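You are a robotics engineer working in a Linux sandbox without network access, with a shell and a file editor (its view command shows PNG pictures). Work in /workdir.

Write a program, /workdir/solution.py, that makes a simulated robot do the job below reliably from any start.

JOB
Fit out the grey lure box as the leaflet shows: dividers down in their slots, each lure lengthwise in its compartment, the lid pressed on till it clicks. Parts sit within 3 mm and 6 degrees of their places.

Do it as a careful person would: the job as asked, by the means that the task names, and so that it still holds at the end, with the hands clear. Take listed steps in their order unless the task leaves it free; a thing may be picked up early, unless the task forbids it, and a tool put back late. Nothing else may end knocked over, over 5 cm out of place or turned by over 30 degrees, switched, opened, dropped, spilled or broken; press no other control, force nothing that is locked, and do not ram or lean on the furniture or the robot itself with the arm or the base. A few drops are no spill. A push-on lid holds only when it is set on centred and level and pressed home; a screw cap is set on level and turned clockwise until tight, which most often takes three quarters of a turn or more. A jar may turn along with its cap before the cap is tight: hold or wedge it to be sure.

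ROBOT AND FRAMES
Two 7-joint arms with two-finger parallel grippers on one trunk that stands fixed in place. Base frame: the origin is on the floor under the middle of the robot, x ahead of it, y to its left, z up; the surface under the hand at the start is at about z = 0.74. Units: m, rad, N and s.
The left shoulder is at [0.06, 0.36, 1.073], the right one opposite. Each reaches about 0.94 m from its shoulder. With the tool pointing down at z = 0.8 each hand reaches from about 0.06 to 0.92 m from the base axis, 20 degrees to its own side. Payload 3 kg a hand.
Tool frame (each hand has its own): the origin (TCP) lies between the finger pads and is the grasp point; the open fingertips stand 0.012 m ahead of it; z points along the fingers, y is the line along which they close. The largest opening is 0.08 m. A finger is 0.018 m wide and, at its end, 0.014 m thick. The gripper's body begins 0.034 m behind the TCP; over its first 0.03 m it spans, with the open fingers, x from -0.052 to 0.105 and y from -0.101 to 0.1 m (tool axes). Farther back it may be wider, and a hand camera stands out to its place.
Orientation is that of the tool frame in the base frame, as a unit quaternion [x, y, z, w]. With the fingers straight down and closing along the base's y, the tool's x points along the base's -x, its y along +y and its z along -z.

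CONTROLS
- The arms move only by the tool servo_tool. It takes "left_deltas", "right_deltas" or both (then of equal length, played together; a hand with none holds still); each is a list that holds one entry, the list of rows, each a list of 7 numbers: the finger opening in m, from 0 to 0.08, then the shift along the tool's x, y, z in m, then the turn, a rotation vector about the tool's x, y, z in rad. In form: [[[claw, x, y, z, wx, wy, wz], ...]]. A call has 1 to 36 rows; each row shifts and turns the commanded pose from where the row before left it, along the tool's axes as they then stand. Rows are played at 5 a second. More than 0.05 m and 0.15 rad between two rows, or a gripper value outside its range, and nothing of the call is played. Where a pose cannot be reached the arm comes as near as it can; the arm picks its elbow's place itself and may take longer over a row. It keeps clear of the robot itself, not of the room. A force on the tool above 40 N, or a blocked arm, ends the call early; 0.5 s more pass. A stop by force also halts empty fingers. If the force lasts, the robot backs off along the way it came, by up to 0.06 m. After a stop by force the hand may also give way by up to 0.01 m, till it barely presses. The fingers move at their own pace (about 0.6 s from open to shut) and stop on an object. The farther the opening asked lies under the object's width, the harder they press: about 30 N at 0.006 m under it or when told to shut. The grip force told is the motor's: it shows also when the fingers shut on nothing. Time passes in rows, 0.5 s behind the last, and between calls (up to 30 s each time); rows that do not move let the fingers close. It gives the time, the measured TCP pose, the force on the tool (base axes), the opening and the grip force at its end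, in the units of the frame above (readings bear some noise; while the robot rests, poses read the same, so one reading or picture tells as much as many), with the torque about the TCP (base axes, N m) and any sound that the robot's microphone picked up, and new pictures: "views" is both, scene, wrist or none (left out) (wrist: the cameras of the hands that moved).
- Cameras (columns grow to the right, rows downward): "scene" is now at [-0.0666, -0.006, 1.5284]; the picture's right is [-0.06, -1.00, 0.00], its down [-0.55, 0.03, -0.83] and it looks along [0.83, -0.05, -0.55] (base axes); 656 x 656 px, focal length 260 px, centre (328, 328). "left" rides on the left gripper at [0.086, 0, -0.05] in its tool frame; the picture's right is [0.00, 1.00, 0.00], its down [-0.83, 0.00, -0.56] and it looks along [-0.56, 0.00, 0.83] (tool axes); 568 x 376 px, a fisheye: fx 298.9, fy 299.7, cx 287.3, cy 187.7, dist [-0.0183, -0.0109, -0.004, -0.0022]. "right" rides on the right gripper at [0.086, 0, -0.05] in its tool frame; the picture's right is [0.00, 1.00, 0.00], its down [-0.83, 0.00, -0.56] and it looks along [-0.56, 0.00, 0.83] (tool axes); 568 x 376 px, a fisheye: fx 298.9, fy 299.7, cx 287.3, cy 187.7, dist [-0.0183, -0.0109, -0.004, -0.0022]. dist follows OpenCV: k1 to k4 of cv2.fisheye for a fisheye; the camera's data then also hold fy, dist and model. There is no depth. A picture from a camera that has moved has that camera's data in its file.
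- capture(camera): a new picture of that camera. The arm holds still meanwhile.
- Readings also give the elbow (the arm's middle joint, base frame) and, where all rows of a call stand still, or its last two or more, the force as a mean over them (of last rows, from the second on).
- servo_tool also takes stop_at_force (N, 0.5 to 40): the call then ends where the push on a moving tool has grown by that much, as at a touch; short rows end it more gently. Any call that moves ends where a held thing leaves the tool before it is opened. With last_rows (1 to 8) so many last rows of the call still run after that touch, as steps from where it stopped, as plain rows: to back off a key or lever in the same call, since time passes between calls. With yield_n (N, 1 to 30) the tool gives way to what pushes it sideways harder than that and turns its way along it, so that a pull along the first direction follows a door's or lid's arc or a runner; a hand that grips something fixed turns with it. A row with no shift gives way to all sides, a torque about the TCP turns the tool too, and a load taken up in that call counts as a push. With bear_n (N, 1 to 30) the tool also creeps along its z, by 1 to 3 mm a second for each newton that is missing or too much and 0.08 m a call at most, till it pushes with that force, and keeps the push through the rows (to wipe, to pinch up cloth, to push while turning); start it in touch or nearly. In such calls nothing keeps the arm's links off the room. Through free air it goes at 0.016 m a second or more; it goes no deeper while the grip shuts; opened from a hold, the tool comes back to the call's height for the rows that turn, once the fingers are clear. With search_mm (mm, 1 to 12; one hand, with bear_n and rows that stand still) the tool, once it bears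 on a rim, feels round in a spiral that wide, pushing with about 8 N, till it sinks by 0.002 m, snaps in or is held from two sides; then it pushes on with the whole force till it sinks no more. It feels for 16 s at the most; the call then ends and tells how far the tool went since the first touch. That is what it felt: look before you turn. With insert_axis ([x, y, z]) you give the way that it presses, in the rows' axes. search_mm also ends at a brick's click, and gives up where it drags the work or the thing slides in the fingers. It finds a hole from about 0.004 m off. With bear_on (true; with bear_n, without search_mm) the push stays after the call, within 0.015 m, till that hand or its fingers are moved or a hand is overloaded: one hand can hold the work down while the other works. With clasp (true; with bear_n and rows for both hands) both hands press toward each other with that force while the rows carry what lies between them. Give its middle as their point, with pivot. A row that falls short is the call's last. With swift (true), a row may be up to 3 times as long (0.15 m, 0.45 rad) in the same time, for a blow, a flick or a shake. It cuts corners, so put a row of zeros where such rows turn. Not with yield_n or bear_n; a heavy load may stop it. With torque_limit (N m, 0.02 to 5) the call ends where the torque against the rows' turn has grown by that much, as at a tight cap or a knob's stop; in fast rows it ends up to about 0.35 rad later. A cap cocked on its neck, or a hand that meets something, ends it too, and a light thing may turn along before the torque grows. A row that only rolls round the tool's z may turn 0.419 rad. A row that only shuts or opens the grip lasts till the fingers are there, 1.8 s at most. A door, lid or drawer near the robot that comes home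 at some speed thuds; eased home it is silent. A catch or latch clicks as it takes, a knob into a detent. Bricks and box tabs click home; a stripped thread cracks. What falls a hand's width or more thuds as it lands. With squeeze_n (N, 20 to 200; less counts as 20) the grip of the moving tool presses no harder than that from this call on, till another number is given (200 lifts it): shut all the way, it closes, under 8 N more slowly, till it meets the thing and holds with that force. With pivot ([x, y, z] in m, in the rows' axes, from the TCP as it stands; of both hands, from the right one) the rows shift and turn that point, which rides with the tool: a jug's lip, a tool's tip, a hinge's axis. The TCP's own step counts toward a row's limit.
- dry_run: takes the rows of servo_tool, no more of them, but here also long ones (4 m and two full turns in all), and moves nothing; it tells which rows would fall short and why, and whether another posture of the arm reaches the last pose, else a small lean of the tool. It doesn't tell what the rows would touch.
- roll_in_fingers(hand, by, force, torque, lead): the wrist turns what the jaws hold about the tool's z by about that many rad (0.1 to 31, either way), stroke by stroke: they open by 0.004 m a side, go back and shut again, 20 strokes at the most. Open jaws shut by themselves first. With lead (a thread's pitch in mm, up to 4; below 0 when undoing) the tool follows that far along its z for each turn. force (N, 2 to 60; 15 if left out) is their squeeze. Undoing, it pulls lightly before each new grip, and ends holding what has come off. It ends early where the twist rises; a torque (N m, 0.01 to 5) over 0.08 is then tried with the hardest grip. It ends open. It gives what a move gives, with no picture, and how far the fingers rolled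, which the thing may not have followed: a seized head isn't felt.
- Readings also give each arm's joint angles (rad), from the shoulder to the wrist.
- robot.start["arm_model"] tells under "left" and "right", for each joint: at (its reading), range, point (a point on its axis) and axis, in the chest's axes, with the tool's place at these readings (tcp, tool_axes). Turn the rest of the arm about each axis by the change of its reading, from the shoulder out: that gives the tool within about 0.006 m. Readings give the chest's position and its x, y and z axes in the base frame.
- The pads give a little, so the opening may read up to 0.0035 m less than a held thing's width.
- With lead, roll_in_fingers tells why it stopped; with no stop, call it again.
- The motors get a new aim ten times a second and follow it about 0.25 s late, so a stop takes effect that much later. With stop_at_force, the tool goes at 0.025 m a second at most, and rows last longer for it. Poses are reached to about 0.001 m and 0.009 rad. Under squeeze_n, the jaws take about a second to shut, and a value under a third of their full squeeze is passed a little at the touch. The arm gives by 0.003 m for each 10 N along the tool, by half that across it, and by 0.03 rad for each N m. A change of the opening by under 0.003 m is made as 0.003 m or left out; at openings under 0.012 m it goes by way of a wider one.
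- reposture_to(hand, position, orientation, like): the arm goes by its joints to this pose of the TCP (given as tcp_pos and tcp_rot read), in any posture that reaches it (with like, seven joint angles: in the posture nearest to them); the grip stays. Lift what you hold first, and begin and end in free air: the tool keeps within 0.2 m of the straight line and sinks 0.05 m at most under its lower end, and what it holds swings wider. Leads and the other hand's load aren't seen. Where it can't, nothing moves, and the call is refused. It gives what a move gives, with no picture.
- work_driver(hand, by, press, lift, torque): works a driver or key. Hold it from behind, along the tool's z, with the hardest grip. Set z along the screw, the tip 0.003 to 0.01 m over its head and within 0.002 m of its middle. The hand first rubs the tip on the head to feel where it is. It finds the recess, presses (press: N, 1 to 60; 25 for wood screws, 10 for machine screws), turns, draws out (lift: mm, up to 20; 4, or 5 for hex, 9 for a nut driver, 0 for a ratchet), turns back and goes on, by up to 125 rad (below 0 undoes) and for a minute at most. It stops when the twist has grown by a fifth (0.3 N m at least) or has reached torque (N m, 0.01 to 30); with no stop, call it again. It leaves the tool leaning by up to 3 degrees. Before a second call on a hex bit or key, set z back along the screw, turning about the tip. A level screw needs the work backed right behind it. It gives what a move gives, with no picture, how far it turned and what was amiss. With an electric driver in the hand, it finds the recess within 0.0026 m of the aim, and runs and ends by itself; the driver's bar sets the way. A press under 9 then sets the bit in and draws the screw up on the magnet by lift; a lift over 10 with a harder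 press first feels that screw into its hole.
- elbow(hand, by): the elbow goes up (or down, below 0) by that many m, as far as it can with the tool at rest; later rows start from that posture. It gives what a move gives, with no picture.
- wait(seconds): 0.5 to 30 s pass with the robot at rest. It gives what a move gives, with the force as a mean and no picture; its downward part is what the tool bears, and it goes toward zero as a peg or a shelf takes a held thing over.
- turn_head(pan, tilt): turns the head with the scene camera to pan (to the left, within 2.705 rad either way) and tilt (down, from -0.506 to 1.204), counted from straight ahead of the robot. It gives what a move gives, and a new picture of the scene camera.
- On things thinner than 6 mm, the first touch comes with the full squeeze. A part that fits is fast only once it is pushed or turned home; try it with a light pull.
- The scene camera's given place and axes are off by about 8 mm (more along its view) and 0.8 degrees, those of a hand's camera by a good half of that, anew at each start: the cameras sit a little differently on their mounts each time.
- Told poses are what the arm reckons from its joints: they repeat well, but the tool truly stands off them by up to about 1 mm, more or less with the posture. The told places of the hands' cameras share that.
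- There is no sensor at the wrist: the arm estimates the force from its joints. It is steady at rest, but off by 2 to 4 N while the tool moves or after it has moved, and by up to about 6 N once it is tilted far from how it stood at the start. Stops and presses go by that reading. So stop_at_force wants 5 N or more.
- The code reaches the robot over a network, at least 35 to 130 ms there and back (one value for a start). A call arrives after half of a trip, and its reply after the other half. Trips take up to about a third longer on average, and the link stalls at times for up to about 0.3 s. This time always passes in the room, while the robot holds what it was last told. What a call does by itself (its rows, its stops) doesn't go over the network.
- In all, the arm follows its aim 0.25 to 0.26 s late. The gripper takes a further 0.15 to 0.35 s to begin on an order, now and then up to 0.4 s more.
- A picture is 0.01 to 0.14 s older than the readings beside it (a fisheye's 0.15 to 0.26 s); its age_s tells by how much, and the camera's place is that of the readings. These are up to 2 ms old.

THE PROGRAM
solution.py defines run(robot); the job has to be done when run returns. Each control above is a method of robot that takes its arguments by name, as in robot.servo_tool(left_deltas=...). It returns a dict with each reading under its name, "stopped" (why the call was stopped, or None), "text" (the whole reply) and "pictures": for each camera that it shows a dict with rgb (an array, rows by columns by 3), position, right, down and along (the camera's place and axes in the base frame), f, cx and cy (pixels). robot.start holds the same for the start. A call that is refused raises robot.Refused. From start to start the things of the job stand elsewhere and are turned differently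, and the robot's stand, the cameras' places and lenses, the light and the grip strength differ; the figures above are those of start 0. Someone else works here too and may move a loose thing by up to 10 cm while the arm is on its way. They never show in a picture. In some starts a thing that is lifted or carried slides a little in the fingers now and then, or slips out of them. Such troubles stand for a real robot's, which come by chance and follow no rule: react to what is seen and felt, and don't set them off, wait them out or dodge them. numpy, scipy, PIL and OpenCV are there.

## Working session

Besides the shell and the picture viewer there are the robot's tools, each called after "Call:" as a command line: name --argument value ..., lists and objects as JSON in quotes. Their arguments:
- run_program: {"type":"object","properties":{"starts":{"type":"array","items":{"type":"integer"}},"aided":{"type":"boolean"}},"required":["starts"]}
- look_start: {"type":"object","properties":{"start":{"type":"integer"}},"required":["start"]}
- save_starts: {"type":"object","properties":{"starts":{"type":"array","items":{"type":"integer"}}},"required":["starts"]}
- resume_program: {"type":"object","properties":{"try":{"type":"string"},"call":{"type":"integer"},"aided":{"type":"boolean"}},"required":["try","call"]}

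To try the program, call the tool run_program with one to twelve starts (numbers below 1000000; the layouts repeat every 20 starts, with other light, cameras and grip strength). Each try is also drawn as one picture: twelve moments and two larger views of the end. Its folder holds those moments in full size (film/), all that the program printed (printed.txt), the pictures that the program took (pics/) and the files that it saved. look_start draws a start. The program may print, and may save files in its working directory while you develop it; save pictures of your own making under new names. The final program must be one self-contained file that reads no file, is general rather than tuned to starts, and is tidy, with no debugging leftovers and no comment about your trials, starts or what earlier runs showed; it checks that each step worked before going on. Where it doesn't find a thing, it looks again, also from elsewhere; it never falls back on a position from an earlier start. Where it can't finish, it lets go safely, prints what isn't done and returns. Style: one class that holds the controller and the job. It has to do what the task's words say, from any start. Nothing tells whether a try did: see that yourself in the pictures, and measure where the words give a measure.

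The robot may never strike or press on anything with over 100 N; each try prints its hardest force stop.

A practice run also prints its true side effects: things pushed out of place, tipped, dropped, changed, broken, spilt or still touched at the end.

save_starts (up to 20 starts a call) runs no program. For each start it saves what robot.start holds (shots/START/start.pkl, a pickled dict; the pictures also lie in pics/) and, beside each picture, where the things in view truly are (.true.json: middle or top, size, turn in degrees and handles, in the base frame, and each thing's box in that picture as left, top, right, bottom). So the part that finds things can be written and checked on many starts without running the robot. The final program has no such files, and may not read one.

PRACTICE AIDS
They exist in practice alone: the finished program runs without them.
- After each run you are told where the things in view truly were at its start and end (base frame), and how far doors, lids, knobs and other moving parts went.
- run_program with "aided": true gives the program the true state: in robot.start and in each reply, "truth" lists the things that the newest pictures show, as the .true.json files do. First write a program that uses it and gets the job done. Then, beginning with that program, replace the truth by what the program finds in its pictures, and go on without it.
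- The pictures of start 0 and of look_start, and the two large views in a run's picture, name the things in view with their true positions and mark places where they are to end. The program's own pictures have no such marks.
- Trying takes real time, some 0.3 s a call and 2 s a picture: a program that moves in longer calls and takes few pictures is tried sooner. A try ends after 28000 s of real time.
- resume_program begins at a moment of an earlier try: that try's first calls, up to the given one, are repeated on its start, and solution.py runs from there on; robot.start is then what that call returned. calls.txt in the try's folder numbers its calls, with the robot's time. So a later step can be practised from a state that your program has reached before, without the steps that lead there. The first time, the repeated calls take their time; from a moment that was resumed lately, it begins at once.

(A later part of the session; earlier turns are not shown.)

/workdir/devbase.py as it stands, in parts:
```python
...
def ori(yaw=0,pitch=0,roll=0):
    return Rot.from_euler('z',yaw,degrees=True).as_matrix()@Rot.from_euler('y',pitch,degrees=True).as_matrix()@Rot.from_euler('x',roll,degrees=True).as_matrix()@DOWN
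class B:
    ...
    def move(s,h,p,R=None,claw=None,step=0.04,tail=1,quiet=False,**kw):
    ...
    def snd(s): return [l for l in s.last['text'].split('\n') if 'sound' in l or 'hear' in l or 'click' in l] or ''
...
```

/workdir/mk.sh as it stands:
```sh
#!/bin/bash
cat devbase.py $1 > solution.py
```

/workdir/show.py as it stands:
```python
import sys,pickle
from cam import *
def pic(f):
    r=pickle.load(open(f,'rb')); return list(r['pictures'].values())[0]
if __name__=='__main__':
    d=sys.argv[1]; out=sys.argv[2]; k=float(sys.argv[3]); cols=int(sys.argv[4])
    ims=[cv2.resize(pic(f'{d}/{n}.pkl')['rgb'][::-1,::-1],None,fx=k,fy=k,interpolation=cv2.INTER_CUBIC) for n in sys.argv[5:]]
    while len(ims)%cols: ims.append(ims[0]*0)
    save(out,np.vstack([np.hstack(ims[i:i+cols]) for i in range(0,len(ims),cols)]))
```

Call:
run_program --starts '[1,2,5,10,14,0]' --aided true

```text
start 1: the program ran to its end; ended at 295 s after 208 calls; force stops 0; side effects: none; picture: runs/006_start1/film.png
truly, at the start (base frame, m): orange divider middle [0.558, -0.015, 0.771], turned -90.0 degrees; orange divider middle [0.558, -0.057, 0.771], turned -90.0 degrees; orange divider middle [0.558, -0.099, 0.771], turned -90.0 degrees; orange divider middle [0.558, -0.141, 0.771], turned -90.0 degrees; green minnow lure middle [0.68, -0.045, 0.762], turned -75.0 degrees; blue minnow lure middle [0.755, 0.21, 0.762], turned -75.0 degrees; pink popper lure middle [0.625, -0.045, 0.763], turned -88.0 degrees; purple pencil lure middle [0.755, 0.08, 0.762], turned -74.0 degrees; red crankbait lure middle [0.625, -0.155, 0.763], turned -80.0 degrees; yellow crankbait lure middle [0.775, 0.32, 0.763], turned -80.0 degrees; black crankbait lure middle [0.735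, -0.045, 0.763], turned -80.0 degrees; clear lid middle [0.605, 0.495, 0.767], turned 104.0 degrees; grey lure box middle [0.625, 0.15, 0.771], turned -90.0 degrees; lure packing board middle [0.67, 0.15, 0.753], turned -90.0 degrees
truly, at the end (base frame, m): orange divider middle [0.669, 0.15, 0.772], turned -90.0 degrees; orange divider middle [0.625, 0.15, 0.772], turned -90.0 degrees; orange divider middle [0.581, 0.185, 0.772], turned -90.0 degrees; orange divider middle [0.581, 0.115, 0.772], turned -90.0 degrees; green minnow lure middle [0.668, 0.203, 0.766], turned -75.0 degrees; blue minnow lure middle [0.676, 0.09, 0.768], turned 177.0 degrees; pink popper lure middle [0.623, 0.203, 0.767], turned -89.0 degrees; purple pencil lure middle [0.624, 0.098, 0.766], turned -75.0 degrees; red crankbait lure middle [0.579, 0.221, 0.767], turned -81.0 degrees; yellow crankbait lure middle [0.578, 0.145, 0.767], turned -77.0 degrees; black crankbait lure middle [0.581, 0.08, 0.767], turned -81.0 degrees; clear lid middle [0.624, 0.15, 0.794], turned 90.0 degrees; grey lure box middle [0.624, 0.15, 0.771], turned -90.0 degrees; lure packing board middle [0.67, 0.15, 0.753], turned -90.0 degrees; lure box leaflet middle [0.946, 0.172, 0.873], turned -93.0 degrees
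 90 box [150. 170. 763.] gap 0.0742
l [0.775 0.32  0.769] err [-0.8  0.6 -1.2] [ 0.2  0.2 -0.2] F [0.3, 0.9, -1.2] gap 0.0742 0.1   t 258.1
l still [0.7742, 0.3206, 0.7678] F [0.4, 0.9, -1.2] gap 0.0541 24.6   t 259.9
REL yellow0_shut [-0.8  0.4  3.8] 90.0 92 box [150. 171. 764.] gap 0.0541
l [0.775 0.32  0.82 ] err [-0.6  0.9 -1.5] [ 0.2  0.  -0.1] F [1.6, 0.1, 1.1] gap 0.0541 24.8   t 261.5
REL yellow0_held [-0.6  0.1  3.5] 84.0 92 box [150. 171. 815.] gap 0.0541
l [0.5805 0.15   0.802 ] err [-1.4  1.2 -1.6] [ 0.2  0.  -0.1] F [1.1, 0.8, -1.1] gap 0.0541 25.1   t 265.5
REL yellow0_over [-0.9 -0.2  4.4] 84.0 92 box [-45.   1. 796.] gap 0.0541
l still [0.5792, 0.1511, 0.8005] F [1.1, 0.8, -1.0] gap 0.0621 0.1   t 267.2
REL yellow0_done [ 2.  -6.5 91.3] 98.0 90 box [-47.  -5. 767.] gap 0.0621
l [0.6487 0.15   0.8832] err [-0.9  1.3 -1.7] [0.2 0.  0.1] F [1.6, 0.9, -1.4] gap 0.08 0.0   t 269.9
l [0.591 0.495 0.91 ] err [-1.2  0.6 -1.2] [ 0.2 -0.1 -0.2] F [-0.5, 0.5, 0.0] gap 0.08 0.1   t 272.8
l [0.605 0.495 0.86 ] err [-0.4  0.9 -0.1] [ 0.1  0.1 -0.1] F [2.3, 0.5, -0.8] gap 0.04 0.2   t 276.0
REL lid_above [-1.1  0.3 92.9] 104.0 0 box [-20. 345. 767.] gap 0.04
l [0.605 0.495 0.779] err [-0.2  0.8 -0.5] [ 0.1  0.1 -0. ] F [0.1, 0.1, -0.1] gap 0.04 0.1   t 280.2
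l still [0.6048, 0.4957, 0.7786] F [0.4, -0.2, 0.0] gap 0.0138 24.8   t 281.4
REL lid_shut [-0.7  0.  11.6] 104.0 0 box [-20. 345. 767.] gap 0.0138
l [0.605 0.495 0.83 ] err [-0.6  0.6  0. ] [ 0.1  0.1 -0. ] F [0.4, -1.3, -2.3] gap 0.0138 25.1   t 283.0
REL lid_held [-0.7  0.5 12. ] 104.0 0 box [-20. 345. 818.] gap 0.0138
l [0.625 0.15  0.83 ] err [-1.4  0.3 -1.4] [ 0.1 -0.1 -0.2] F [1.0, 1.7, -1.3] gap 0.0138 24.5   t 285.8
l [0.625 0.15  0.82 ] err [-1.2  0.4 -1.3] [ 0.1 -0.1 -0.2] F [-1.5, -1.7, -0.7] gap 0.0138 24.4   t 287.0
REL lid_over [-0.4  0.2 11.7] 90.0 0 box [ -1.   0. 807.] gap 0.0138
l [0.625 0.15  0.795] err [-0.7  0.2 11.9] [ 0.1 -0.1 -0.2] F [1.8, -1.2, -0.4] gap 0.0138 24.6 stopped in row 7 (left hand): the force on the tool changed   t 289.2
l [0.625 0.15  0.785] err [-0.4  0.6 20.5] [ 0.1 -0.1 -0.2] F [0.3, -0.3, -0.8] gap 0.0138 25.3 stopped in row 9 (left hand): the force on the tool changed  ['heard: snap'] t 291.7
l still [0.6239, 0.1506, 0.8053] F [0.7, 0.3, -2.2] gap 0.0397 0.1   t 293.0
l [0.625 0.15  0.9  ] err [-1.  -0.2 -0.3] [ 0.1 -0.1 -0.2] F [2.3, 0.8, -3.0] gap 0.0397 0.2   t 294.4
REL lid_done [ 1.000e-01 -1.000e-01  1.057e+02] 90.0 0 box [ -1.   0. 794.] gap 0.0397

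start 2: the program ran to its end; ended at 249 s after 196 calls; force stops 0; side effects: none; picture: runs/006_start2/film.png
truly, at the start (base frame, m): orange divider middle [0.408, -0.165, 0.771], turned -90.0 degrees; orange divider middle [0.408, -0.207, 0.771], turned -90.0 degrees; orange divider middle [0.408, -0.249, 0.771], turned -90.0 degrees; orange divider middle [0.408, -0.291, 0.771], turned -90.0 degrees; green minnow lure middle [0.53, -0.195, 0.762], turned -75.0 degrees; blue minnow lure middle [0.605, 0.06, 0.762], turned -75.0 degrees; pink popper lure middle [0.475, -0.195, 0.763], turned -88.0 degrees; purple pencil lure middle [0.605, -0.07, 0.762], turned -75.0 degrees; red crankbait lure middle [0.475, -0.305, 0.763], turned -81.0 degrees; yellow crankbait lure middle [0.625, 0.17, 0.763], turned -81.0 degrees; black crankbait lure middle [0.585, -0.195, 0.763], turned -81.0 degrees; clear lid middle [0.466, 0.24, 0.767], turned -14.0 degrees; lure box leaflet middle [0.819, 0.022, 0.873], turned -88.0 degrees; grey lure box middle [0.475, 0.0, 0.771], turned -90.0 degrees; lure packing board middle [0.52, 0.0, 0.753], turned -90.0 degrees
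truly, at the end (base frame, m): orange divider middle [0.52, 0.0, 0.772], turned -90.0 degrees; orange divider middle [0.475, -0.001, 0.772], turned -90.0 degrees; orange divider middle [0.431, 0.034, 0.772], turned -90.0 degrees; orange divider middle [0.432, -0.036, 0.772], turned -90.0 degrees; green minnow lure middle [0.519, 0.053, 0.766], turned -71.0 degrees; blue minnow lure middle [0.527, -0.059, 0.768], turned -172.0 degrees; pink popper lure middle [0.469, 0.053, 0.769], turned 6.0 degrees; purple pencil lure middle [0.474, -0.053, 0.766], turned -71.0 degrees; red crankbait lure middle [0.429, 0.067, 0.767], turned -80.0 degrees; yellow crankbait lure middle [0.429, -0.001, 0.767], turned -79.0 degrees; black crankbait lure middle [0.429, -0.069, 0.767], turned -78.0 degrees; clear lid middle [0.475, -0.001, 0.794], turned -90.0 degrees; grey lure box middle [0.475, -0.001, 0.771], turned -90.0 degrees; lure packing board middle [0.52, 0.0, 0.753], turned -90.0 degrees; lure box leaflet middle [0.819, 0.022, 0.873], turned -88.0 degrees
[150. 170. 763.] gap 0.0739
l [0.625 0.17  0.769] err [ 0.  -0.2  0. ] [ 0.2 -0.2  0.1] F [-1.0, -0.9, -0.2] gap 0.0739 0.0   t 215.2
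l still [0.6251, 0.1698, 0.769] F [-0.9, -0.9, -0.2] gap 0.0545 21.1   t 216.9
REL yellow0_shut [0.1 0.2 6. ] -90.0 89 box [150. 170. 763.] gap 0.0545
l [0.625 0.17  0.82 ] err [-0.7  0.1  0.2] [ 0.2 -0.2  0.1] F [0.2, -0.1, -1.9] gap 0.0545 20.9   t 218.4
REL yellow0_held [ 0.3 -0.1  5.2] -92.0 89 box [149. 170. 815.] gap 0.0545
l [0.4305 0.     0.802 ] err [-0.2 -0.  -0.7] [ 0.2 -0.3  0.2] F [0.5, -0.6, -0.3] gap 0.0545 21.1   t 222.3
REL yellow0_over [ 0.3 -0.   5.3] -90.0 89 box [-45.   0. 796.] gap 0.0545
l still [0.4302, -0.0, 0.8012] F [0.6, -0.6, 0.0] gap 0.0624 0.1   t 223.6
REL yellow0_done [ 0.3 -1.9 92.6] -20.0 90 box [-45.  -2. 767.] gap 0.0624
l [0.4987 0.     0.8832] err [-0.6 -0.9 -0. ] [ 0.5 -0.4 -0. ] F [-0.3, -0.9, -1.3] gap 0.0799 0.1   t 226.3
l [0.452 0.24  0.91 ] err [-1.  -0.3  0.8] [ 0.2 -0.2  0.2] F [-0.8, -1.5, -0.2] gap 0.0799 0.0   t 228.7
l [0.466 0.24  0.86 ] err [-0.4 -0.5 -0.1] [ 0.2 -0.1 -0.3] F [-0.3, 0.7, -0.7] gap 0.0399 0.1   t 230.0
REL lid_above [-0.1  0.2 92.9] -14.0 0 box [ -9. 240. 767.] gap 0.0399
l [0.466 0.24  0.779] err [-0.8 -0.1  0.6] [ 0.2 -0.3 -0.1] F [-0.2, -0.3, -0.3] gap 0.0399 0.0   t 234.2
l still [0.4652, 0.2399, 0.7796] F [0.0, -0.2, -0.5] gap 0.0139 21.0   t 235.6
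REL lid_shut [-0.7  0.2 12.6] -14.0 0 box [ -9. 240. 767.] gap 0.0139
l [0.466 0.24  0.83 ] err [-1.1  0.1  0.4] [ 0.2 -0.1 -0.1] F [0.8, 0.3, -3.9] gap 0.0139 20.2   t 237.1
REL lid_held [-1.1  0.1 12.4] -14.0 0 box [ -9. 240. 818.] gap 0.0139
l [0.475 0.    0.83 ] err [-1.1 -0.7 -0.3] [ 0.2 -0.1  0.2] F [1.1, 1.0, -3.4] gap 0.0139 21.0   t 240.2
l [0.475 0.    0.82 ] err [-0.6 -0.9 -0.6] [ 0.2 -0.1  0.2] F [0.1, 0.5, -0.2] gap 0.0139 20.1   t 241.4
REL lid_over [-0.2 -0.4 12.4] -90.0 0 box [ -1.  -1. 807.] gap 0.0139
l [0.475 0.    0.795] err [ 0.5 -1.  12.9] [-0.1 -0.2  0.2] F [0.4, 0.7, 0.2] gap 0.0139 21.0 stopped in row 7 (left hand): the force on the tool changed   t 243.6
l [0.475 0.    0.785] err [ 0.3 -0.3 21.4] [-0.2 -0.3  0.2] F [0.2, 0.0, 0.0] gap 0.0139 20.2 stopped in row 9 (left hand): the force on the tool changed  ['heard: snap'] t 246.0
l still [0.4753, -0.0004, 0.8064] F [0.5, -1.3, -0.4] gap 0.0399 0.1   t 247.2
l [0.475 0.    0.9  ] err [-1.2  0.  -0.4] [ 0.3 -0.2  0.3] F [1.1, 0.5, -3.2] gap 0.0399 0.1   t 248.6
REL lid_done [ -1.6   0.9 105.6] -90.0 0 box [  0.  -1. 794.] gap 0.0399

start 5: the program ran to its end; ended at 270 s after 208 calls; force stops 1, the hardest at 40 N; side effects: none; picture: runs/006_start5/film.png
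truly, at the start (base frame, m): orange divider middle [0.408, -0.015, 0.771], turned -90.0 degrees; orange divider middle [0.408, -0.057, 0.771], turned -90.0 degrees; orange divider middle [0.408, -0.099, 0.771], turned -90.0 degrees; orange divider middle [0.408, -0.141, 0.771], turned -90.0 degrees; green minnow lure middle [0.53, -0.045, 0.762], turned -73.0 degrees; blue minnow lure middle [0.605, 0.21, 0.762], turned -73.0 degrees; pink popper lure middle [0.475, -0.045, 0.763], turned -88.0 degrees; purple pencil lure middle [0.605, 0.08, 0.762], turned -73.0 degrees; red crankbait lure middle [0.475, -0.155, 0.763], turned -79.0 degrees; yellow crankbait lure middle [0.625, 0.32, 0.763], turned -79.0 degrees; black crankbait lure middle [0.585, -0.045, 0.763], turned -79.0 degrees; clear lid middle [0.435, 0.463, 0.767], turned 114.0 degrees; grey lure box middle [0.475, 0.15, 0.771], turned -90.0 degrees; lure packing board middle [0.52, 0.15, 0.753], turned -90.0 degrees; lure box leaflet middle [0.8, 0.119, 0.873], turned -85.0 degrees
truly, at the end (base frame, m): orange divider middle [0.52, 0.15, 0.772], turned -90.0 degrees; orange divider middle [0.476, 0.15, 0.772], turned -90.0 degrees; orange divider middle [0.431, 0.185, 0.772], turned -90.0 degrees; orange divider middle [0.432, 0.115, 0.772], turned -90.0 degrees; green minnow lure middle [0.519, 0.203, 0.766], turned -91.0 degrees; blue minnow lure middle [0.519, 0.098, 0.766], turned -91.0 degrees; pink popper lure middle [0.474, 0.204, 0.767], turned -90.0 degrees; purple pencil lure middle [0.475, 0.098, 0.766], turned -91.0 degrees; red crankbait lure middle [0.43, 0.222, 0.767], turned -91.0 degrees; yellow crankbait lure middle [0.624, 0.328, 0.763], turned -82.0 degrees; black crankbait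 lure middle [0.431, 0.08, 0.767], turned -91.0 degrees; clear lid middle [0.475, 0.15, 0.794], turned 90.0 degrees; grey lure box middle [0.475, 0.15, 0.771], turned -90.0 degrees; lure packing board middle [0.52, 0.15, 0.753], turned -90.0 degrees; lure box leaflet middle [0.8, 0.119, 0.873], turned -85.0 degrees
0.625 0.32  0.769] err [-0.6  1.  -0.5] [-0.2 -0.1  0. ] F [2.1, 0.4, -0.4] gap 0.0739 0.1   t 236.0
l still [0.6244, 0.3209, 0.7684] F [2.1, 0.4, -0.5] gap 0.0541 22.7   t 237.7
REL yellow0_shut [-0.6  0.1  4.4] 90.0 92 box [150. 171. 764.] gap 0.0541
l [0.625 0.32  0.82 ] err [-0.6  0.3 -0.7] [-0.1 -0.1  0. ] F [2.8, 0.2, 0.2] gap 0.0 0.0 stopped in row 4 (left hand): the held thing left the tool;   t 239.3
REL yellow0_held [ 0.5  7.8 56.3] -169.0 90 box [149. 178. 763.] gap 0.0
l [0.4305 0.15   0.802 ] err [0.7 0.2 0. ] [-0.1 -0.1  0. ] F [0.8, 0.1, 0.8] gap 0.0 17.0   t 243.0
REL yellow0_over [-192.7  177.9   39. ] -169.0 90 box [149. 178. 763.] gap 0.0
l still [0.4309, 0.1507, 0.802] F [0.9, 0.2, 0.3] gap 0.0621 0.1   t 244.4
REL yellow0_done [-193.8  177.9   96.8] -169.0 90 box [149. 178. 763.] gap 0.0621
l [0.4987 0.15   0.8832] err [-0.3  0.5  0.4] [-0.1 -0.2 -0.2] F [0.6, 0.0, 0.8] gap 0.08 0.0   t 246.7
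l [0.421 0.463 0.91 ] err [ 0.2  0.8 -0.3] [ 0.  -0.1 -0.1] F [1.5, 1.4, 0.5] gap 0.08 0.1   t 250.1
l [0.435 0.463 0.86 ] err [ 0.4  0.1 -1.2] [-0.1  0.1 -0.2] F [0.9, 0.3, -2.3] gap 0.04 0.1   t 252.7
REL lid_above [ 0.2 -0.3 91.8] 114.0 0 box [-40. 313. 767.] gap 0.04
l [0.435 0.463 0.779] err [ 0.6  0.5 -1.2] [-0.   0.2 -0. ] F [2.7, -0.4, 0.2] gap 0.04 0.0   t 257.5
l still [0.4355, 0.4639, 0.7778] F [1.9, 0.6, 1.7] gap 0.0138 22.1   t 258.6
REL lid_shut [-1.   0.1 10.8] 114.0 0 box [-39. 313. 767.] gap 0.0138
l [0.435 0.463 0.83 ] err [ 0.1  0.8 -0.7] [-0.   0.2 -0. ] F [1.9, -0.1, -1.2] gap 0.0138 22.0   t 260.0
REL lid_held [ 0.2  0.  11.3] 114.0 0 box [-40. 314. 818.] gap 0.0138
l [0.475 0.15  0.83 ] err [-0.1  0.9 -0.1] [-0.2 -0.   0.2] F [1.2, 0.1, -2.8] gap 0.0138 21.7   t 262.4
l [0.475 0.15  0.82 ] err [ 0.3  1.  -0.5] [-0.2 -0.   0.2] F [2.5, 1.1, -1.6] gap 0.0138 21.7   t 263.6
REL lid_over [-1.  -0.3 10.5] 90.0 0 box [  0.   0. 809.] gap 0.0138
l [0.475 0.15  0.795] err [ 0.6  0.6 11.3] [-0.2 -0.   0.2] F [0.5, 0.9, 0.5] gap 0.0138 21.9 stopped in row 7 (left hand): the force on the tool changed   t 265.5
l [0.475 0.15  0.785] err [ 0.6  0.3 18.5] [-0.2 -0.   0.2] F [1.4, -0.1, 0.6] gap 0.0138 22.1 stopped in row 8 (left hand): the force on the tool passed i ['heard: snap'] t 267.6
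l still [0.4756, 0.1503, 0.8035] F [0.8, 0.5, 1.9] gap 0.0397 0.1   t 268.7
l [0.475 0.15  0.9  ] err [-0.4  0.3  0.2] [-0.2 -0.   0.2] F [1.6, -0.1, -1.2] gap 0.0397 0.0   t 270.1
REL lid_done [ -0.    0.4 106.2] 90.0 0 box [  0.   0. 794.] gap 0.0397

start 10: the program ran to its end; ended at 280 s after 208 calls; force stops 1, the hardest at 40 N; side effects: none; picture: runs/006_start10/film.png
truly, at the start (base frame, m): orange divider middle [0.358, -0.065, 0.771], turned -90.0 degrees; orange divider middle [0.358, -0.107, 0.771], turned -90.0 degrees; orange divider middle [0.358, -0.149, 0.771], turned -90.0 degrees; orange divider middle [0.358, -0.191, 0.771], turned -90.0 degrees; green minnow lure middle [0.48, -0.095, 0.762], turned -75.0 degrees; blue minnow lure middle [0.555, 0.16, 0.762], turned -75.0 degrees; pink popper lure middle [0.425, -0.095, 0.763], turned -88.0 degrees; purple pencil lure middle [0.555, 0.03, 0.762], turned -74.0 degrees; red crankbait lure middle [0.425, -0.205, 0.763], turned -80.0 degrees; yellow crankbait lure middle [0.575, 0.27, 0.763], turned -80.0 degrees; black crankbait lure middle [0.535, -0.095, 0.763], turned -80.0 degrees; clear lid middle [0.406, 0.331, 0.767], turned 171.0 degrees; grey lure box middle [0.425, 0.1, 0.771], turned -90.0 degrees; lure packing board middle [0.47, 0.1, 0.753], turned -90.0 degrees; lure box leaflet middle [0.744, 0.047, 0.873], turned -92.0 degrees
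truly, at the end (base frame, m): orange divider middle [0.469, 0.101, 0.772], turned -90.0 degrees; orange divider middle [0.425, 0.101, 0.772], turned -90.0 degrees; orange divider middle [0.381, 0.136, 0.772], turned -90.0 degrees; orange divider middle [0.382, 0.066, 0.772], turned -90.0 degrees; green minnow lure middle [0.47, 0.154, 0.766], turned -75.0 degrees; blue minnow lure middle [0.47, 0.048, 0.766], turned -75.0 degrees; pink popper lure middle [0.425, 0.153, 0.767], turned -86.0 degrees; purple pencil lure middle [0.425, 0.049, 0.766], turned -75.0 degrees; red crankbait lure middle [0.381, 0.173, 0.767], turned -82.0 degrees; yellow crankbait lure middle [0.38, 0.104, 0.767], turned -88.0 degrees; black crankbait lure middle [0.381, 0.031, 0.767], turned -81.0 degrees; clear lid middle [0.425, 0.101, 0.794], turned 90.0 degrees; grey lure box middle [0.425, 0.101, 0.771], turned -90.0 degrees; lure packing board middle [0.47, 0.1, 0.753], turned -90.0 degrees; lure box leaflet middle [0.744, 0.047, 0.873], turned -92.0 degrees
 gap 0.0283
REL yellow0_above [ 0.3 -1.4 86.3] -78.0 90 box [150. 170. 763.] gap 0.0742
l [0.575 0.27  0.769] err [ 0.5  1.5 -0.2] [ 0.1  0.2 -0.2] F [-0.5, -0.6, 0.3] gap 0.0742 0.1   t 246.7
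l still [0.5755, 0.2714, 0.7688] F [0.0, 0.2, 0.8] gap 0.0542 22.3   t 248.4
REL yellow0_shut [0.5 0.6 4.8] 93.0 93 box [150. 172. 764.] gap 0.0542
l [0.575 0.27  0.82 ] err [ 0.3  1.2 -1.3] [0.1 0.2 0. ] F [2.2, -0.2, -0.9] gap 0.0542 22.1   t 249.8
REL yellow0_held [ 0.3 -0.2  4.7] 93.0 93 box [150. 171. 814.] gap 0.0542
l [0.3805 0.1    0.802 ] err [ 0.3  1.6 -1. ] [0.5 0.2 0.1] F [2.3, 0.5, 0.7] gap 0.0542 22.1   t 253.7
REL yellow0_over [0.8 0.4 5. ] 91.0 93 box [-45.   2. 796.] gap 0.0542
l still [0.3808, 0.1016, 0.8011] F [2.3, 0.4, 0.8] gap 0.0621 0.1   t 255.3
REL yellow0_done [ 0.4  1.8 91.6] -23.0 90 box [-45.   3. 767.] gap 0.0621
l [0.4487 0.1    0.8832] err [ 0.9  1.1 -1.7] [0.1 0.1 0.2] F [1.5, 0.5, 0.2] gap 0.08 0.0   t 257.8
l [0.392 0.331 0.91 ] err [0.8 0.6 0.3] [0.2 0.2 0.1] F [1.4, 0.3, -0.4] gap 0.08 0.0   t 259.9
l [0.406 0.331 0.86 ] err [ 0.4  0.5 -0.2] [0.5 0.3 0.1] F [0.0, -1.5, -0.6] gap 0.04 0.0   t 261.2
REL lid_above [-0.3 -1.3 92.8] 171.0 0 box [-19. 231. 767.] gap 0.04
l [0.406 0.331 0.779] err [ 0.4  1.3 -0.1] [0.5 0.3 0.1] F [1.7, -0.7, 0.8] gap 0.04 0.0   t 265.3
l still [0.4064, 0.3323, 0.779] F [0.7, -0.5, 2.2] gap 0.0138 21.8   t 266.5
REL lid_shut [ 0.3 -0.4 12. ] 171.0 0 box [-19. 232. 767.] gap 0.0138
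l [0.406 0.331 0.83 ] err [ 0.   1.3 -0.3] [ 0.5  0.2 -0.1] F [0.1, 0.2, -1.9] gap 0.0137 21.8   t 268.1
REL lid_held [-0.1 -0.4 11.7] 171.0 0 box [-19. 232. 818.] gap 0.0137
l [0.425 0.1   0.83 ] err [-0.1  0.8 -1.2] [0.2 0.2 0.2] F [0.7, -2.0, -1.6] gap 0.0137 22.0   t 271.1
l [0.425 0.1   0.82 ] err [ 0.3  1.  -1.3] [0.2 0.1 0.2] F [1.7, 0.2, -0.8] gap 0.0137 21.7   t 272.4
REL lid_over [-0.  -0.3 11.7] 90.0 1 box [  0.   1. 807.] gap 0.0137
l [0.425 0.1   0.795] err [ 1.   0.8 12.1] [ 0.6 -0.1  0.2] F [1.1, -0.5, 0.8] gap 0.0137 22.1 stopped in row 6 (left hand): the force on the tool changed   t 274.3
l [0.425 0.1   0.785] err [ 0.7  0.5 18.4] [0.3 0.  0.2] F [2.5, -0.5, -1.4] gap 0.0137 22.2 stopped in row 10 (left hand): the force on the tool passed  ['heard: snap'] t 276.9
l still [0.4263, 0.1006, 0.8039] F [2.5, 1.3, 2.2] gap 0.0399 0.2   t 278.1
l [0.425 0.1   0.9  ] err [ 0.4 -0.7  0.1] [ 0.2 -0.1  0.2] F [2.3, -0.2, 0.5] gap 0.0396 0.0   t 279.5
REL lid_done [  1.3  -0.5 106.1] 90.0 0 box [  0.   1. 794.] gap 0.0396

start 14: the program ran to its end; ended at 267 s after 206 calls; force stops 0; side effects: none; picture: runs/006_start14/film.png
truly, at the start (base frame, m): orange divider middle [0.508, -0.115, 0.771], turned -90.0 degrees; orange divider middle [0.508, -0.157, 0.771], turned -90.0 degrees; orange divider middle [0.508, -0.199, 0.771], turned -90.0 degrees; orange divider middle [0.508, -0.241, 0.771], turned -90.0 degrees; green minnow lure middle [0.63, -0.145, 0.762], turned -73.0 degrees; blue minnow lure middle [0.705, 0.11, 0.762], turned -73.0 degrees; pink popper lure middle [0.575, -0.145, 0.763], turned -88.0 degrees; purple pencil lure middle [0.705, -0.02, 0.762], turned -72.0 degrees; red crankbait lure middle [0.575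, -0.255, 0.763], turned -79.0 degrees; yellow crankbait lure middle [0.725, 0.22, 0.763], turned -79.0 degrees; black crankbait lure middle [0.685, -0.145, 0.763], turned -79.0 degrees; clear lid middle [0.53, 0.296, 0.767], turned 99.0 degrees; grey lure box middle [0.575, 0.05, 0.771], turned -90.0 degrees; lure packing board middle [0.62, 0.05, 0.753], turned -90.0 degrees
truly, at the end (base frame, m): orange divider middle [0.62, 0.051, 0.772], turned -90.0 degrees; orange divider middle [0.576, 0.051, 0.772], turned -90.0 degrees; orange divider middle [0.53, 0.085, 0.772], turned -90.0 degrees; orange divider middle [0.531, 0.015, 0.772], turned -90.0 degrees; green minnow lure middle [0.62, 0.104, 0.766], turned -75.0 degrees; blue minnow lure middle [0.62, -0.002, 0.766], turned -75.0 degrees; pink popper lure middle [0.575, 0.103, 0.767], turned -88.0 degrees; purple pencil lure middle [0.575, -0.003, 0.766], turned -75.0 degrees; red crankbait lure middle [0.53, 0.122, 0.767], turned -81.0 degrees; yellow crankbait lure middle [0.532, 0.05, 0.767], turned -81.0 degrees; black crankbait lure middle [0.53, -0.021, 0.767], turned -81.0 degrees; clear lid middle [0.575, 0.05, 0.794], turned 90.0 degrees; grey lure box middle [0.575, 0.05, 0.771], turned -90.0 degrees; lure packing board middle [0.62, 0.05, 0.753], turned -90.0 degrees; lure box leaflet middle [0.9, 0.063, 0.873], turned -86.0 degrees
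REL yellow2_above [-1.3  0.2 86.1] -65.0 90 box [ 89. 109. 763.] gap 0.0739
l [0.664 0.159 0.769] err [-1.2  0.7 -0.7] [0.2 0.1 0. ] F [0.7, -0.4, 1.8] gap 0.0739 0.1   t 233.6
l still [0.6628, 0.1598, 0.7683] F [0.8, -0.4, 1.8] gap 0.0543 26.8   t 235.5
REL yellow2_shut [-1.2 -0.8  5.3] -90.0 89 box [ 89. 109. 763.] gap 0.0543
l [0.664 0.159 0.82 ] err [-0.8 -0.7 -1.2] [0.3 0.1 0. ] F [1.4, -0.4, 0.5] gap 0.0543 26.7   t 237.0
REL yellow2_held [-1.8 -0.3  4.8] -90.0 89 box [ 90. 108. 814.] gap 0.0543
l [0.5305 0.05   0.802 ] err [-0.8  0.1 -1.3] [0.3 0.1 0. ] F [1.7, -1.1, 1.0] gap 0.0543 27.2   t 240.4
REL yellow2_over [-1.3 -1.1  4.7] -90.0 89 box [-44.  -1. 796.] gap 0.0543
l still [0.5296, 0.0501, 0.8008] F [1.7, -1.1, 1.1] gap 0.0623 0.0   t 241.7
REL yellow2_done [-1.3 -0.3 92.1] -85.0 90 box [-44.   0. 767.] gap 0.0623
l [0.5987 0.05   0.8832] err [-0.7  0.2 -0.9] [ 0.3  0.2 -0.3] F [0.2, -0.4, 1.7] gap 0.08 0.1   t 244.2
l [0.516 0.296 0.91 ] err [-1.  -0.6 -0.4] [ 0.1  0.  -0.1] F [-0.3, -1.5, 1.0] gap 0.08 0.0   t 246.5
l [0.53  0.296 0.86 ] err [-0.3 -0.4 -0.1] [0.3 0.2 0. ] F [1.4, -1.2, 0.6] gap 0.0401 0.1   t 249.6
REL lid_above [-0.2  0.6 92.9] 99.0 0 box [-45. 246. 767.] gap 0.0401
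l [0.53  0.296 0.779] err [-0.9 -0.2 -0.2] [0.3 0.2 0.1] F [0.2, -0.2, 1.2] gap 0.0401 0.1   t 253.8
l still [0.5292, 0.2958, 0.7789] F [0.2, -0.6, 1.3] gap 0.0137 27.6   t 255.0
REL lid_shut [ 0.   0.8 11.9] 99.0 0 box [-45. 246. 767.] gap 0.0137
l [0.53  0.296 0.83 ] err [-1.2 -0.1  0.3] [0.3 0.2 0.1] F [-0.2, -0.1, 0.0] gap 0.0137 27.3   t 256.5
REL lid_held [ 0.   0.2 11.3] 99.0 0 box [-46. 246. 819.] gap 0.0137
l [0.575 0.05  0.83 ] err [-0.8 -0.3 -0.8] [0.1 0.1 0.2] F [0.5, -0.6, -0.6] gap 0.0137 27.4   t 258.9
l [0.575 0.05  0.82 ] err [-0.9 -0.5 -0.6] [0.2 0.1 0.2] F [1.5, -0.6, -0.1] gap 0.0137 26.8   t 260.1
REL lid_over [ 0.5 -0.1 11.4] 90.0 0 box [ -1.   0. 808.] gap 0.0137
l [0.575 0.05  0.795] err [-0.7 -0.5 11.8] [0.3 0.2 0.2] F [0.9, 0.2, 0.2] gap 0.0137 27.2 stopped in row 7 (left hand): the force on the tool changed   t 262.1
l [0.575 0.05  0.785] err [-0.6  0.  20.8] [0.2 0.  0.3] F [1.5, 0.3, 0.8] gap 0.0137 27.5 stopped in row 8 (left hand): the force on the tool changed  ['heard: snap'] t 264.4
l still [0.5742, 0.0498, 0.8055] F [0.1, -0.2, 0.1] gap 0.0397 0.1   t 265.6
l [0.575 0.05  0.9  ] err [ 0.4 -0.1  0. ] [0.2 0.  0.3] F [1.0, -0.6, 0.2] gap 0.0397 0.1   t 267.0
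REL lid_done [ -0.2  -0.4 106. ] 90.0 0 box [  0.   0. 794.] gap 0.0397

start 0: the program ran to its end; ended at 251 s after 196 calls; force stops 0; side effects: none; picture: runs/006_start0/film.png
truly, at the start (base frame, m): orange divider middle [0.558, -0.215, 0.771], turned -90.0 degrees; orange divider middle [0.558, -0.257, 0.771], turned -90.0 degrees; orange divider middle [0.558, -0.299, 0.771], turned -90.0 degrees; orange divider middle [0.558, -0.341, 0.771], turned -90.0 degrees; green minnow lure middle [0.68, -0.245, 0.762], turned -76.0 degrees; blue minnow lure middle [0.755, 0.01, 0.762], turned -76.0 degrees; pink popper lure middle [0.625, -0.245, 0.763], turned -88.0 degrees; purple pencil lure middle [0.755, -0.12, 0.762], turned -76.0 degrees; red crankbait lure middle [0.625, -0.355, 0.763], turned -81.0 degrees; yellow crankbait lure middle [0.775, 0.12, 0.763], turned -81.0 degrees; black crankbait lure middle [0.735, -0.245, 0.763], turned -81.0 degrees; clear lid middle [0.625, 0.223, 0.767], turned 61.0 degrees; grey lure box middle [0.625, -0.05, 0.771], turned -90.0 degrees; lure packing board middle [0.67, -0.05, 0.753], turned -90.0 degrees
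truly, at the end (base frame, m): orange divider middle [0.67, -0.05, 0.772], turned -90.0 degrees; orange divider middle [0.626, -0.05, 0.772], turned -90.0 degrees; orange divider middle [0.581, -0.015, 0.772], turned -90.0 degrees; orange divider middle [0.581, -0.085, 0.772], turned -90.0 degrees; green minnow lure middle [0.67, 0.004, 0.766], turned -74.0 degrees; blue minnow lure middle [0.67, -0.103, 0.766], turned -74.0 degrees; pink popper lure middle [0.625, 0.004, 0.767], turned -88.0 degrees; purple pencil lure middle [0.625, -0.102, 0.766], turned -74.0 degrees; red crankbait lure middle [0.58, 0.022, 0.767], turned -80.0 degrees; yellow crankbait lure middle [0.58, -0.049, 0.767], turned -75.0 degrees; black crankbait lure middle [0.58, -0.12, 0.767], turned -80.0 degrees; clear lid middle [0.625, -0.05, 0.794], turned 90.0 degrees; grey lure box middle [0.625, -0.05, 0.771], turned -90.0 degrees; lure packing board middle [0.67, -0.05, 0.753], turned -90.0 degrees; lure box leaflet middle [0.963, -0.07, 0.873], turned -95.0 degrees
 763.] gap 0.0737
l [0.775 0.12  0.769] err [ 0.   0.7 -0.6] [-0.2  0.  -0.1] F [-1.5, -0.6, -1.8] gap 0.0737 0.1   t 215.6
l still [0.7749, 0.1207, 0.7684] F [-1.5, -0.7, -1.8] gap 0.0542 30.0   t 217.3
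REL yellow0_shut [-0.1  0.3  4.4] 90.0 92 box [150. 171. 764.] gap 0.0542
l [0.775 0.12  0.82 ] err [ 0.3  0.6 -0.6] [-0.2  0.   0. ] F [-0.3, 0.7, -0.2] gap 0.0542 29.7   t 218.8
REL yellow0_held [0.3 0.4 4.4] 90.0 92 box [150. 171. 815.] gap 0.0542
l [ 0.5805 -0.05    0.802 ] err [ 0.1 -0.1 -0.6] [-0.2  0.   0. ] F [0.1, -0.3, -0.3] gap 0.0542 30.1   t 222.7
REL yellow0_over [0.6 0.1 4.4] 90.0 92 box [-45.   0. 797.] gap 0.0542
l still [0.5806, -0.0501, 0.8014] F [0.2, -0.3, -0.3] gap 0.062 0.1   t 224.6
REL yellow0_done [ 1.1  1.6 91.8] 93.0 90 box [-45.   1. 767.] gap 0.062
l [ 0.6487 -0.05    0.8832] err [ 0.2  0.6 -1.1] [-0.  -0.3 -0.1] F [-1.0, -0.1, -0.1] gap 0.08 0.2   t 227.1
l [0.611 0.223 0.91 ] err [ 0.4  0.4 -0.4] [-0.2  0.   0.3] F [0.1, -0.6, -0.2] gap 0.08 0.1   t 229.3
l [0.625 0.223 0.86 ] err [ 0.3 -0.4 -0.3] [-0.1 -0.2 -0.1] F [-0.5, 1.4, 0.5] gap 0.0402 0.2   t 233.4
REL lid_above [ 0.2 -0.9 92.7] 61.0 0 box [  0. 273. 767.] gap 0.0402
l [0.625 0.223 0.779] err [-0.2 -0.3 -0.6] [-0.1 -0.1  0. ] F [1.3, -0.6, -0.7] gap 0.0402 0.1   t 237.6
l still [0.6249, 0.2226, 0.7784] F [-1.3, -0.7, 1.3] gap 0.0137 29.1   t 238.8
REL lid_shut [ 0.4 -0.1 11.4] 61.0 0 box [  0. 273. 767.] gap 0.0137
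l [0.625 0.223 0.83 ] err [-0.1 -0.1 -0.5] [-0.1 -0.1  0. ] F [1.0, -1.7, 1.1] gap 0.0137 30.5   t 240.2
REL lid_held [ 0.1  0.  11.5] 61.0 0 box [  0. 273. 818.] gap 0.0137
l [ 0.625 -0.05   0.83 ] err [-0.4 -0.1 -0.5] [ 0.  -0.2 -0.2] F [-0.2, -0.7, 0.1] gap 0.0137 30.0   t 242.5
l [ 0.625 -0.05   0.82 ] err [-0.3 -0.2 -0.2] [ 0.  -0.3 -0.2] F [0.0, -1.0, -2.1] gap 0.0137 30.2   t 243.7
REL lid_over [ 0.2  0.2 11.8] 90.0 0 box [  0.   0. 808.] gap 0.0137
l [ 0.625 -0.05   0.795] err [-0.3 -0.4 11.8] [ 0.  -0.2 -0.2] F [-1.3, -1.9, 1.2] gap 0.0137 29.5 stopped in row 7 (left hand): the force on the tool changed   t 245.8
l [ 0.625 -0.05   0.785] err [ 0.3 -0.8 20.7] [ 0.  -0.3 -0.2] F [0.6, 0.3, -0.5] gap 0.0137 30.2 stopped in row 10 (left hand): the force on the tool changed ['heard: snap'] t 248.4
l still [0.6252, -0.0505, 0.8051] F [-0.1, -0.5, 2.3] gap 0.0398 0.0   t 249.6
l [ 0.625 -0.05   0.9  ] err [-0.5  1.1 -0.6] [-0.1  0.1 -0.2] F [0.2, -2.2, 0.3] gap 0.0398 0.2   t 251.0
REL lid_done [ -0.9   0.7 105.4] 90.0 0 box [  0.   0. 794.] gap 0.0398
```

```bash
cd /workdir; for s in 1 2 5 10 14 0; do echo "== $s"; grep -E "MOVED|left the tool" runs/006_start$s/printed.txt | cut -c1-170; done; grep -hE "REL (blue|pink|red)" runs/006_start2/printed.txt | grep -v above;  grep -hE "REL (blue)" runs/006_start1/printed.txt| grep -v above; echo; grep -hE "REL div" runs/006_start2/printed.txt | grep -vE "above|done"; grep -E "^l \[0.755" runs/006_start1/printed.txt | cut -c1-150;  grep -hE "REL yellow" runs/006_start14/printed.txt
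python3 show.py runs/006_start2 v/a.png 1.0 3 blue0_shut blue0_held blue0_over pink0_shut pink0_over full yellow0_shut yellow0_over yellow0_done
```

```text
== 1
== 2
== 5
l [0.625 0.32  0.82 ] err [-0.6  0.3 -0.7] [-0.1 -0.1  0. ] F [2.8, 0.2, 0.2] gap 0.0 0.0 stopped in row 4 (left hand): the held thing left the tool;   t 239.3
== 10
== 14
MOVED yellow [-0.05 -0.05  0.  ]
MOVED yellow [-0.061 -0.061  0.   ]
== 0
REL pink0_shut [-9.8  0.2  5.1] -1.0 90 box [  -1. -195.  764.] gap 0.0205
REL pink0_held [-9.7 -0.6  6.1] 1.0 90 box [  -1. -195.  814.] gap 0.0205
REL pink0_over [-10.2   0.1   6.1] 3.0 90 box [ -1.  53. 796.] gap 0.0205
REL pink0_done [-9.1  4.3 90.9] 6.0 90 box [ -5.  52. 769.] gap 0.0284
REL red0_shut [-5.7 -0.3  6.4] -176.0 90 box [  -1. -305.  763.] gap 0.0234
REL red0_held [-5.9  0.3  6.4] -174.0 90 box [  -2. -305.  814.] gap 0.0234
REL red0_over [-6.5  0.4  5.7] -176.0 90 box [-46.  72. 796.] gap 0.0234
REL red0_done [-1.8  0.6 93. ] -68.0 90 box [-46.  67. 767.] gap 0.0314
REL blue0_shut [8.5 0.  4.8] 4.0 90 box [132.  60. 762.] gap 0.0205
REL blue0_held [8.6 0.2 7. ] -87.0 87 box [132.  60. 810.] gap 0.0205
REL blue0_over [ 8.9 -0.  10.2] -87.0 83 box [ 46. -53. 790.] gap 0.0205
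REL blue0_done [ 3.2  7.8 91.8] -172.0 90 box [ 53. -60. 768.] gap 0.0284
REL blue0_shut [9.5 0.1 5.4] -106.0 90 box [129.  60. 762.] gap 0.0202
REL blue0_held [9.5 0.3 5. ] -113.0 90 box [130.  60. 814.] gap 0.0202
REL blue0_over [ 9.9 -0.6  5.3] -100.0 90 box [ 43. -52. 795.] gap 0.0202
REL blue0_done [ 2.4  7.5 90.3] 177.0 90 box [ 51. -60. 768.] gap 0.0282

REL div0_shut [ 0.   0.2 14. ] -90.0 0 box [ -67. -165.  771.] gap 0.002
REL div0_held [ 0.1  0.2 12.9] -90.0 0 box [ -67. -165.  817.] gap 0.002
REL div0_over [-0.1 -0.  13.5] -90.0 0 box [ 45.   0. 806.] gap 0.002
REL div1_shut [-0.4  0.3 12.8] -90.0 0 box [ -67. -207.  772.] gap 0.002
REL div1_held [-0.3  0.2 13.7] -90.0 0 box [ -67. -207.  816.] gap 0.002
REL div1_over [-0.4 -0.4 16.7] -90.0 0 box [  1.   0. 803.] gap 0.002
REL div2_shut [-0.2  0.4 13. ] -90.0 0 box [ -67. -249.  772.] gap 0.002
REL div2_held [-0.2  0.6 13.2] -90.0 0 box [ -67. -249.  817.] gap 0.002
REL div2_over [-0.5 -0.2 13.7] -90.0 0 box [-44.  34. 806.] gap 0.002
REL div3_shut [-0.9  0.4 13.1] -90.0 1 box [ -67. -291.  772.] gap 0.002
REL div3_held [-1.1 -0.1 13.4] -90.0 0 box [ -66. -292.  817.] gap 0.002
REL div3_over [-1.   0.8 13.8] -90.0 0 box [-44. -36. 806.] gap 0.002
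l [0.755 0.075 0.768] err [-0.8  0.1 -1.7] [ 0.2  0.1 -0.3] F [0.8, 0.2, -1.5] gap 0.0365 0.1   t 225.8
l [0.755 0.075 0.82 ] err [-0.7  0.6 -1.2] [ 0.2  0.1 -0.2] F [2.7, 1.0, -1.8] gap 0.0182 25.2   t 228.7
l [0.755 0.2   0.768] err [-1.1  0.5 -0.8] [ 0.3  0.2 -0.2] F [1.1, -0.7, -0.5] gap 0.0365 0.2   t 241.1
l [0.755 0.2   0.82 ] err [-0.3  0.5 -1.1] [ 0.3  0.2 -0.2] F [0.6, -0.5, -2.9] gap 0.0202 24.7   t 243.9
REL yellow0_above [ 49.2 -50.   85.6] -149.0 90 box [100. 120. 763.] gap 0.0739
REL yellow1_above [ 10.2 -11.1  86.1] -65.0 90 box [ 89. 109. 763.] gap 0.0739
REL yellow2_above [-1.3  0.2 86.1] -65.0 90 box [ 89. 109. 763.] gap 0.0739
REL yellow2_shut [-1.2 -0.8  5.3] -90.0 89 box [ 89. 109. 763.] gap 0.0543
REL yellow2_held [-1.8 -0.3  4.8] -90.0 89 box [ 90. 108. 814.] gap 0.0543
REL yellow2_over [-1.3 -1.1  4.7] -90.0 89 box [-44.  -1. 796.] gap 0.0543
REL yellow2_done [-1.3 -0.3 92.1] -85.0 90 box [-44.   0. 767.] gap 0.0623
```

View /workdir/v/a.png

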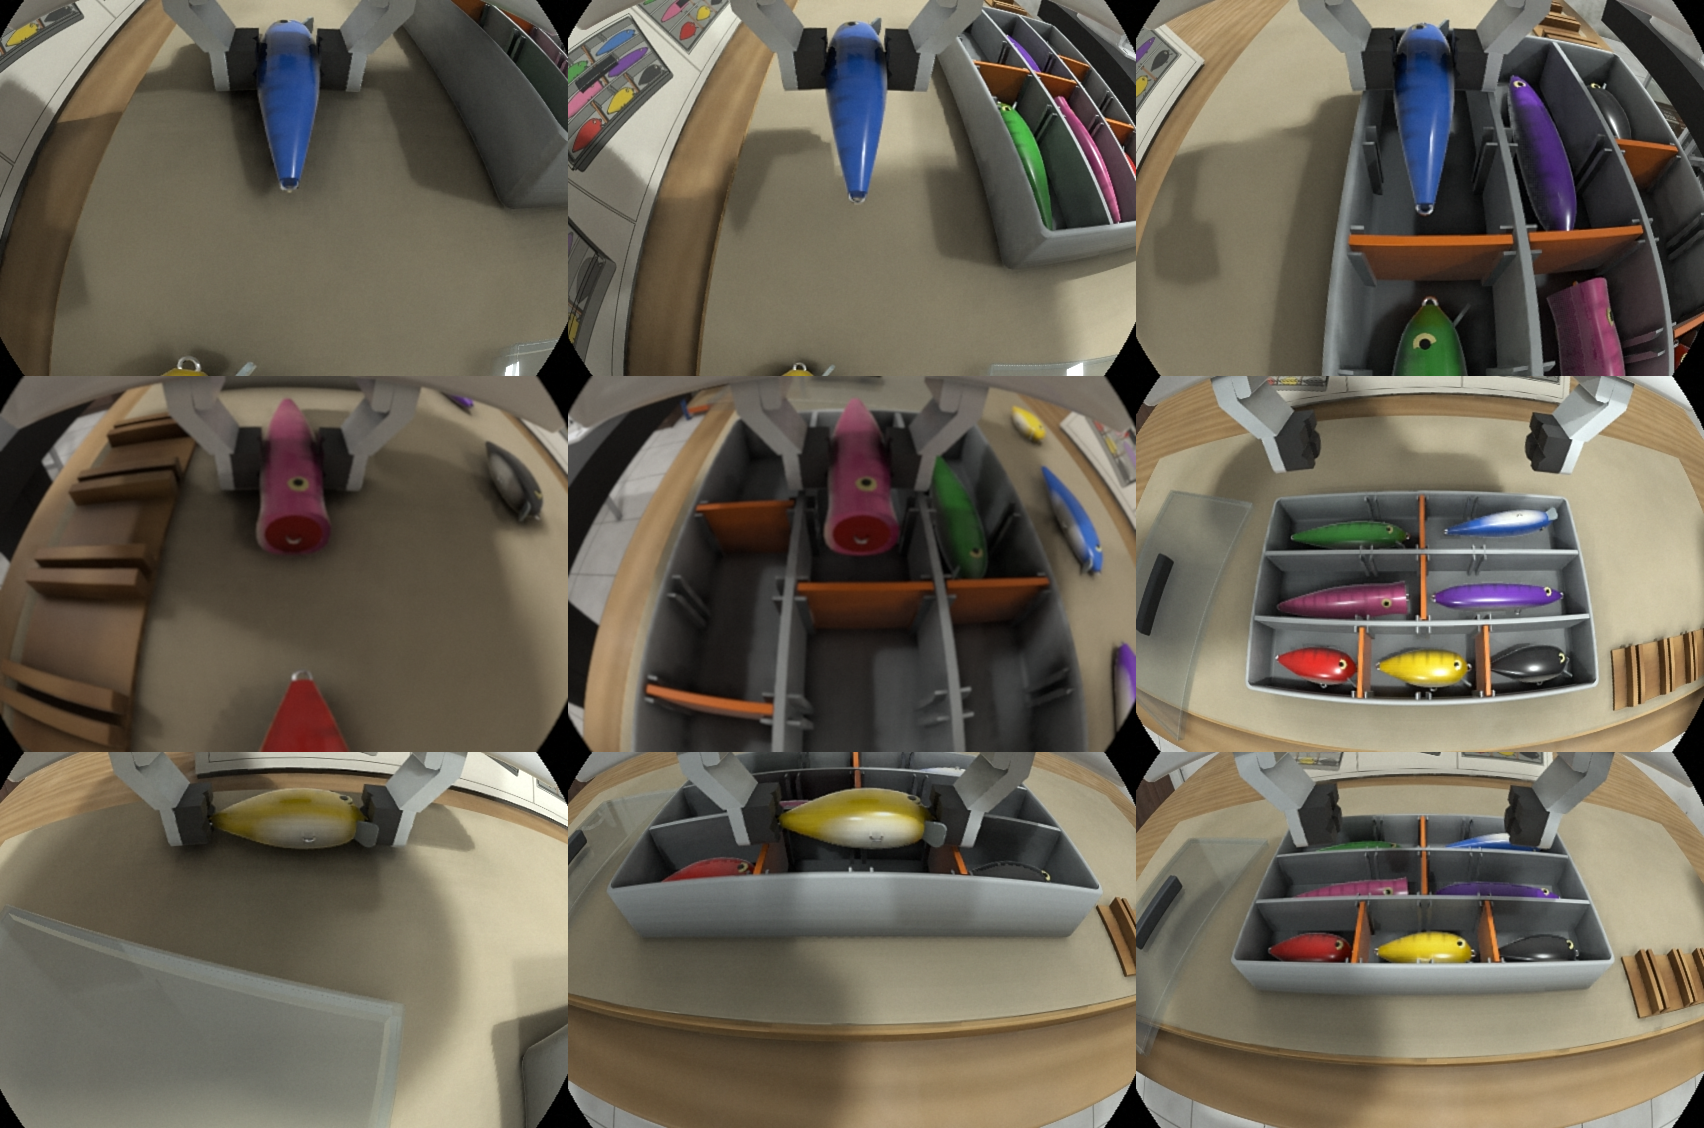

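```bash
cd /workdir; cat >> devbase.py <<'E'
import builtins
_log=open('log.txt','w')
def print(*a): builtins.print(*a,file=_log,flush=True)
E
cat > e5.py <<'E'
def run(robot):
    b=B(robot); T={t['name'].split()[0]:t for t in robot.start['truth']}
    c=np.array(T['grey']['centre']); c[2]=0
    b.move('left',[0.40,0.50,1.02],ori(),quiet=True)
    h='right'; R=ori(90)
    def where(n):
        L=[t for t in robot.capture(camera=h)['truth'] if n in t['name']]
        return L[0] if L else None
    for n,o in (('green',0.010),('pink',0.010),('red',0.006)):
        P=np.array(T[n]['centre']); home=P.copy()
        for k in range(24):
            hgt,op=[(0.031,0.008),(0.031,0.003),(0.031,0.02),(0.015,0.008)][k%4]
            p=P+[0,-o,0]; p[2]=home[2]
            b.move(h,p+[0,0,0.04],R,claw=0.04,quiet=True)
            b.move(h,p+[0,0,0.006],R,step=0.02,quiet=True,stop_at_force=10)
            b.move(h,p+[0,0,0.006],R,claw=0,quiet=True,tail=4); g=b.last[h+'_finger_gap']
            b.move(h,p+[0,0,0.006+hgt],R,quiet=True)
            b.move(h,home+[0,-o,0.006+hgt],R,quiet=True); t0=where(n)
            b.move(h,home+[0,-o,0.006+hgt],R,claw=g+op,quiet=True,tail=5); t1=where(n)
            if t0 is None or t1 is None: print(n,'lost'); break
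            P=np.array(t1['centre'])
            print('DROP',n,hgt,op,g,np.round((P-t0['centre'])*1000),t0['tilt'],t1['foot_top_z'],b.snd())
        b.move(h,P+[0,0,0.08],R,quiet=True)
E
./mk.sh e5.py
```

```text
(no output)
```

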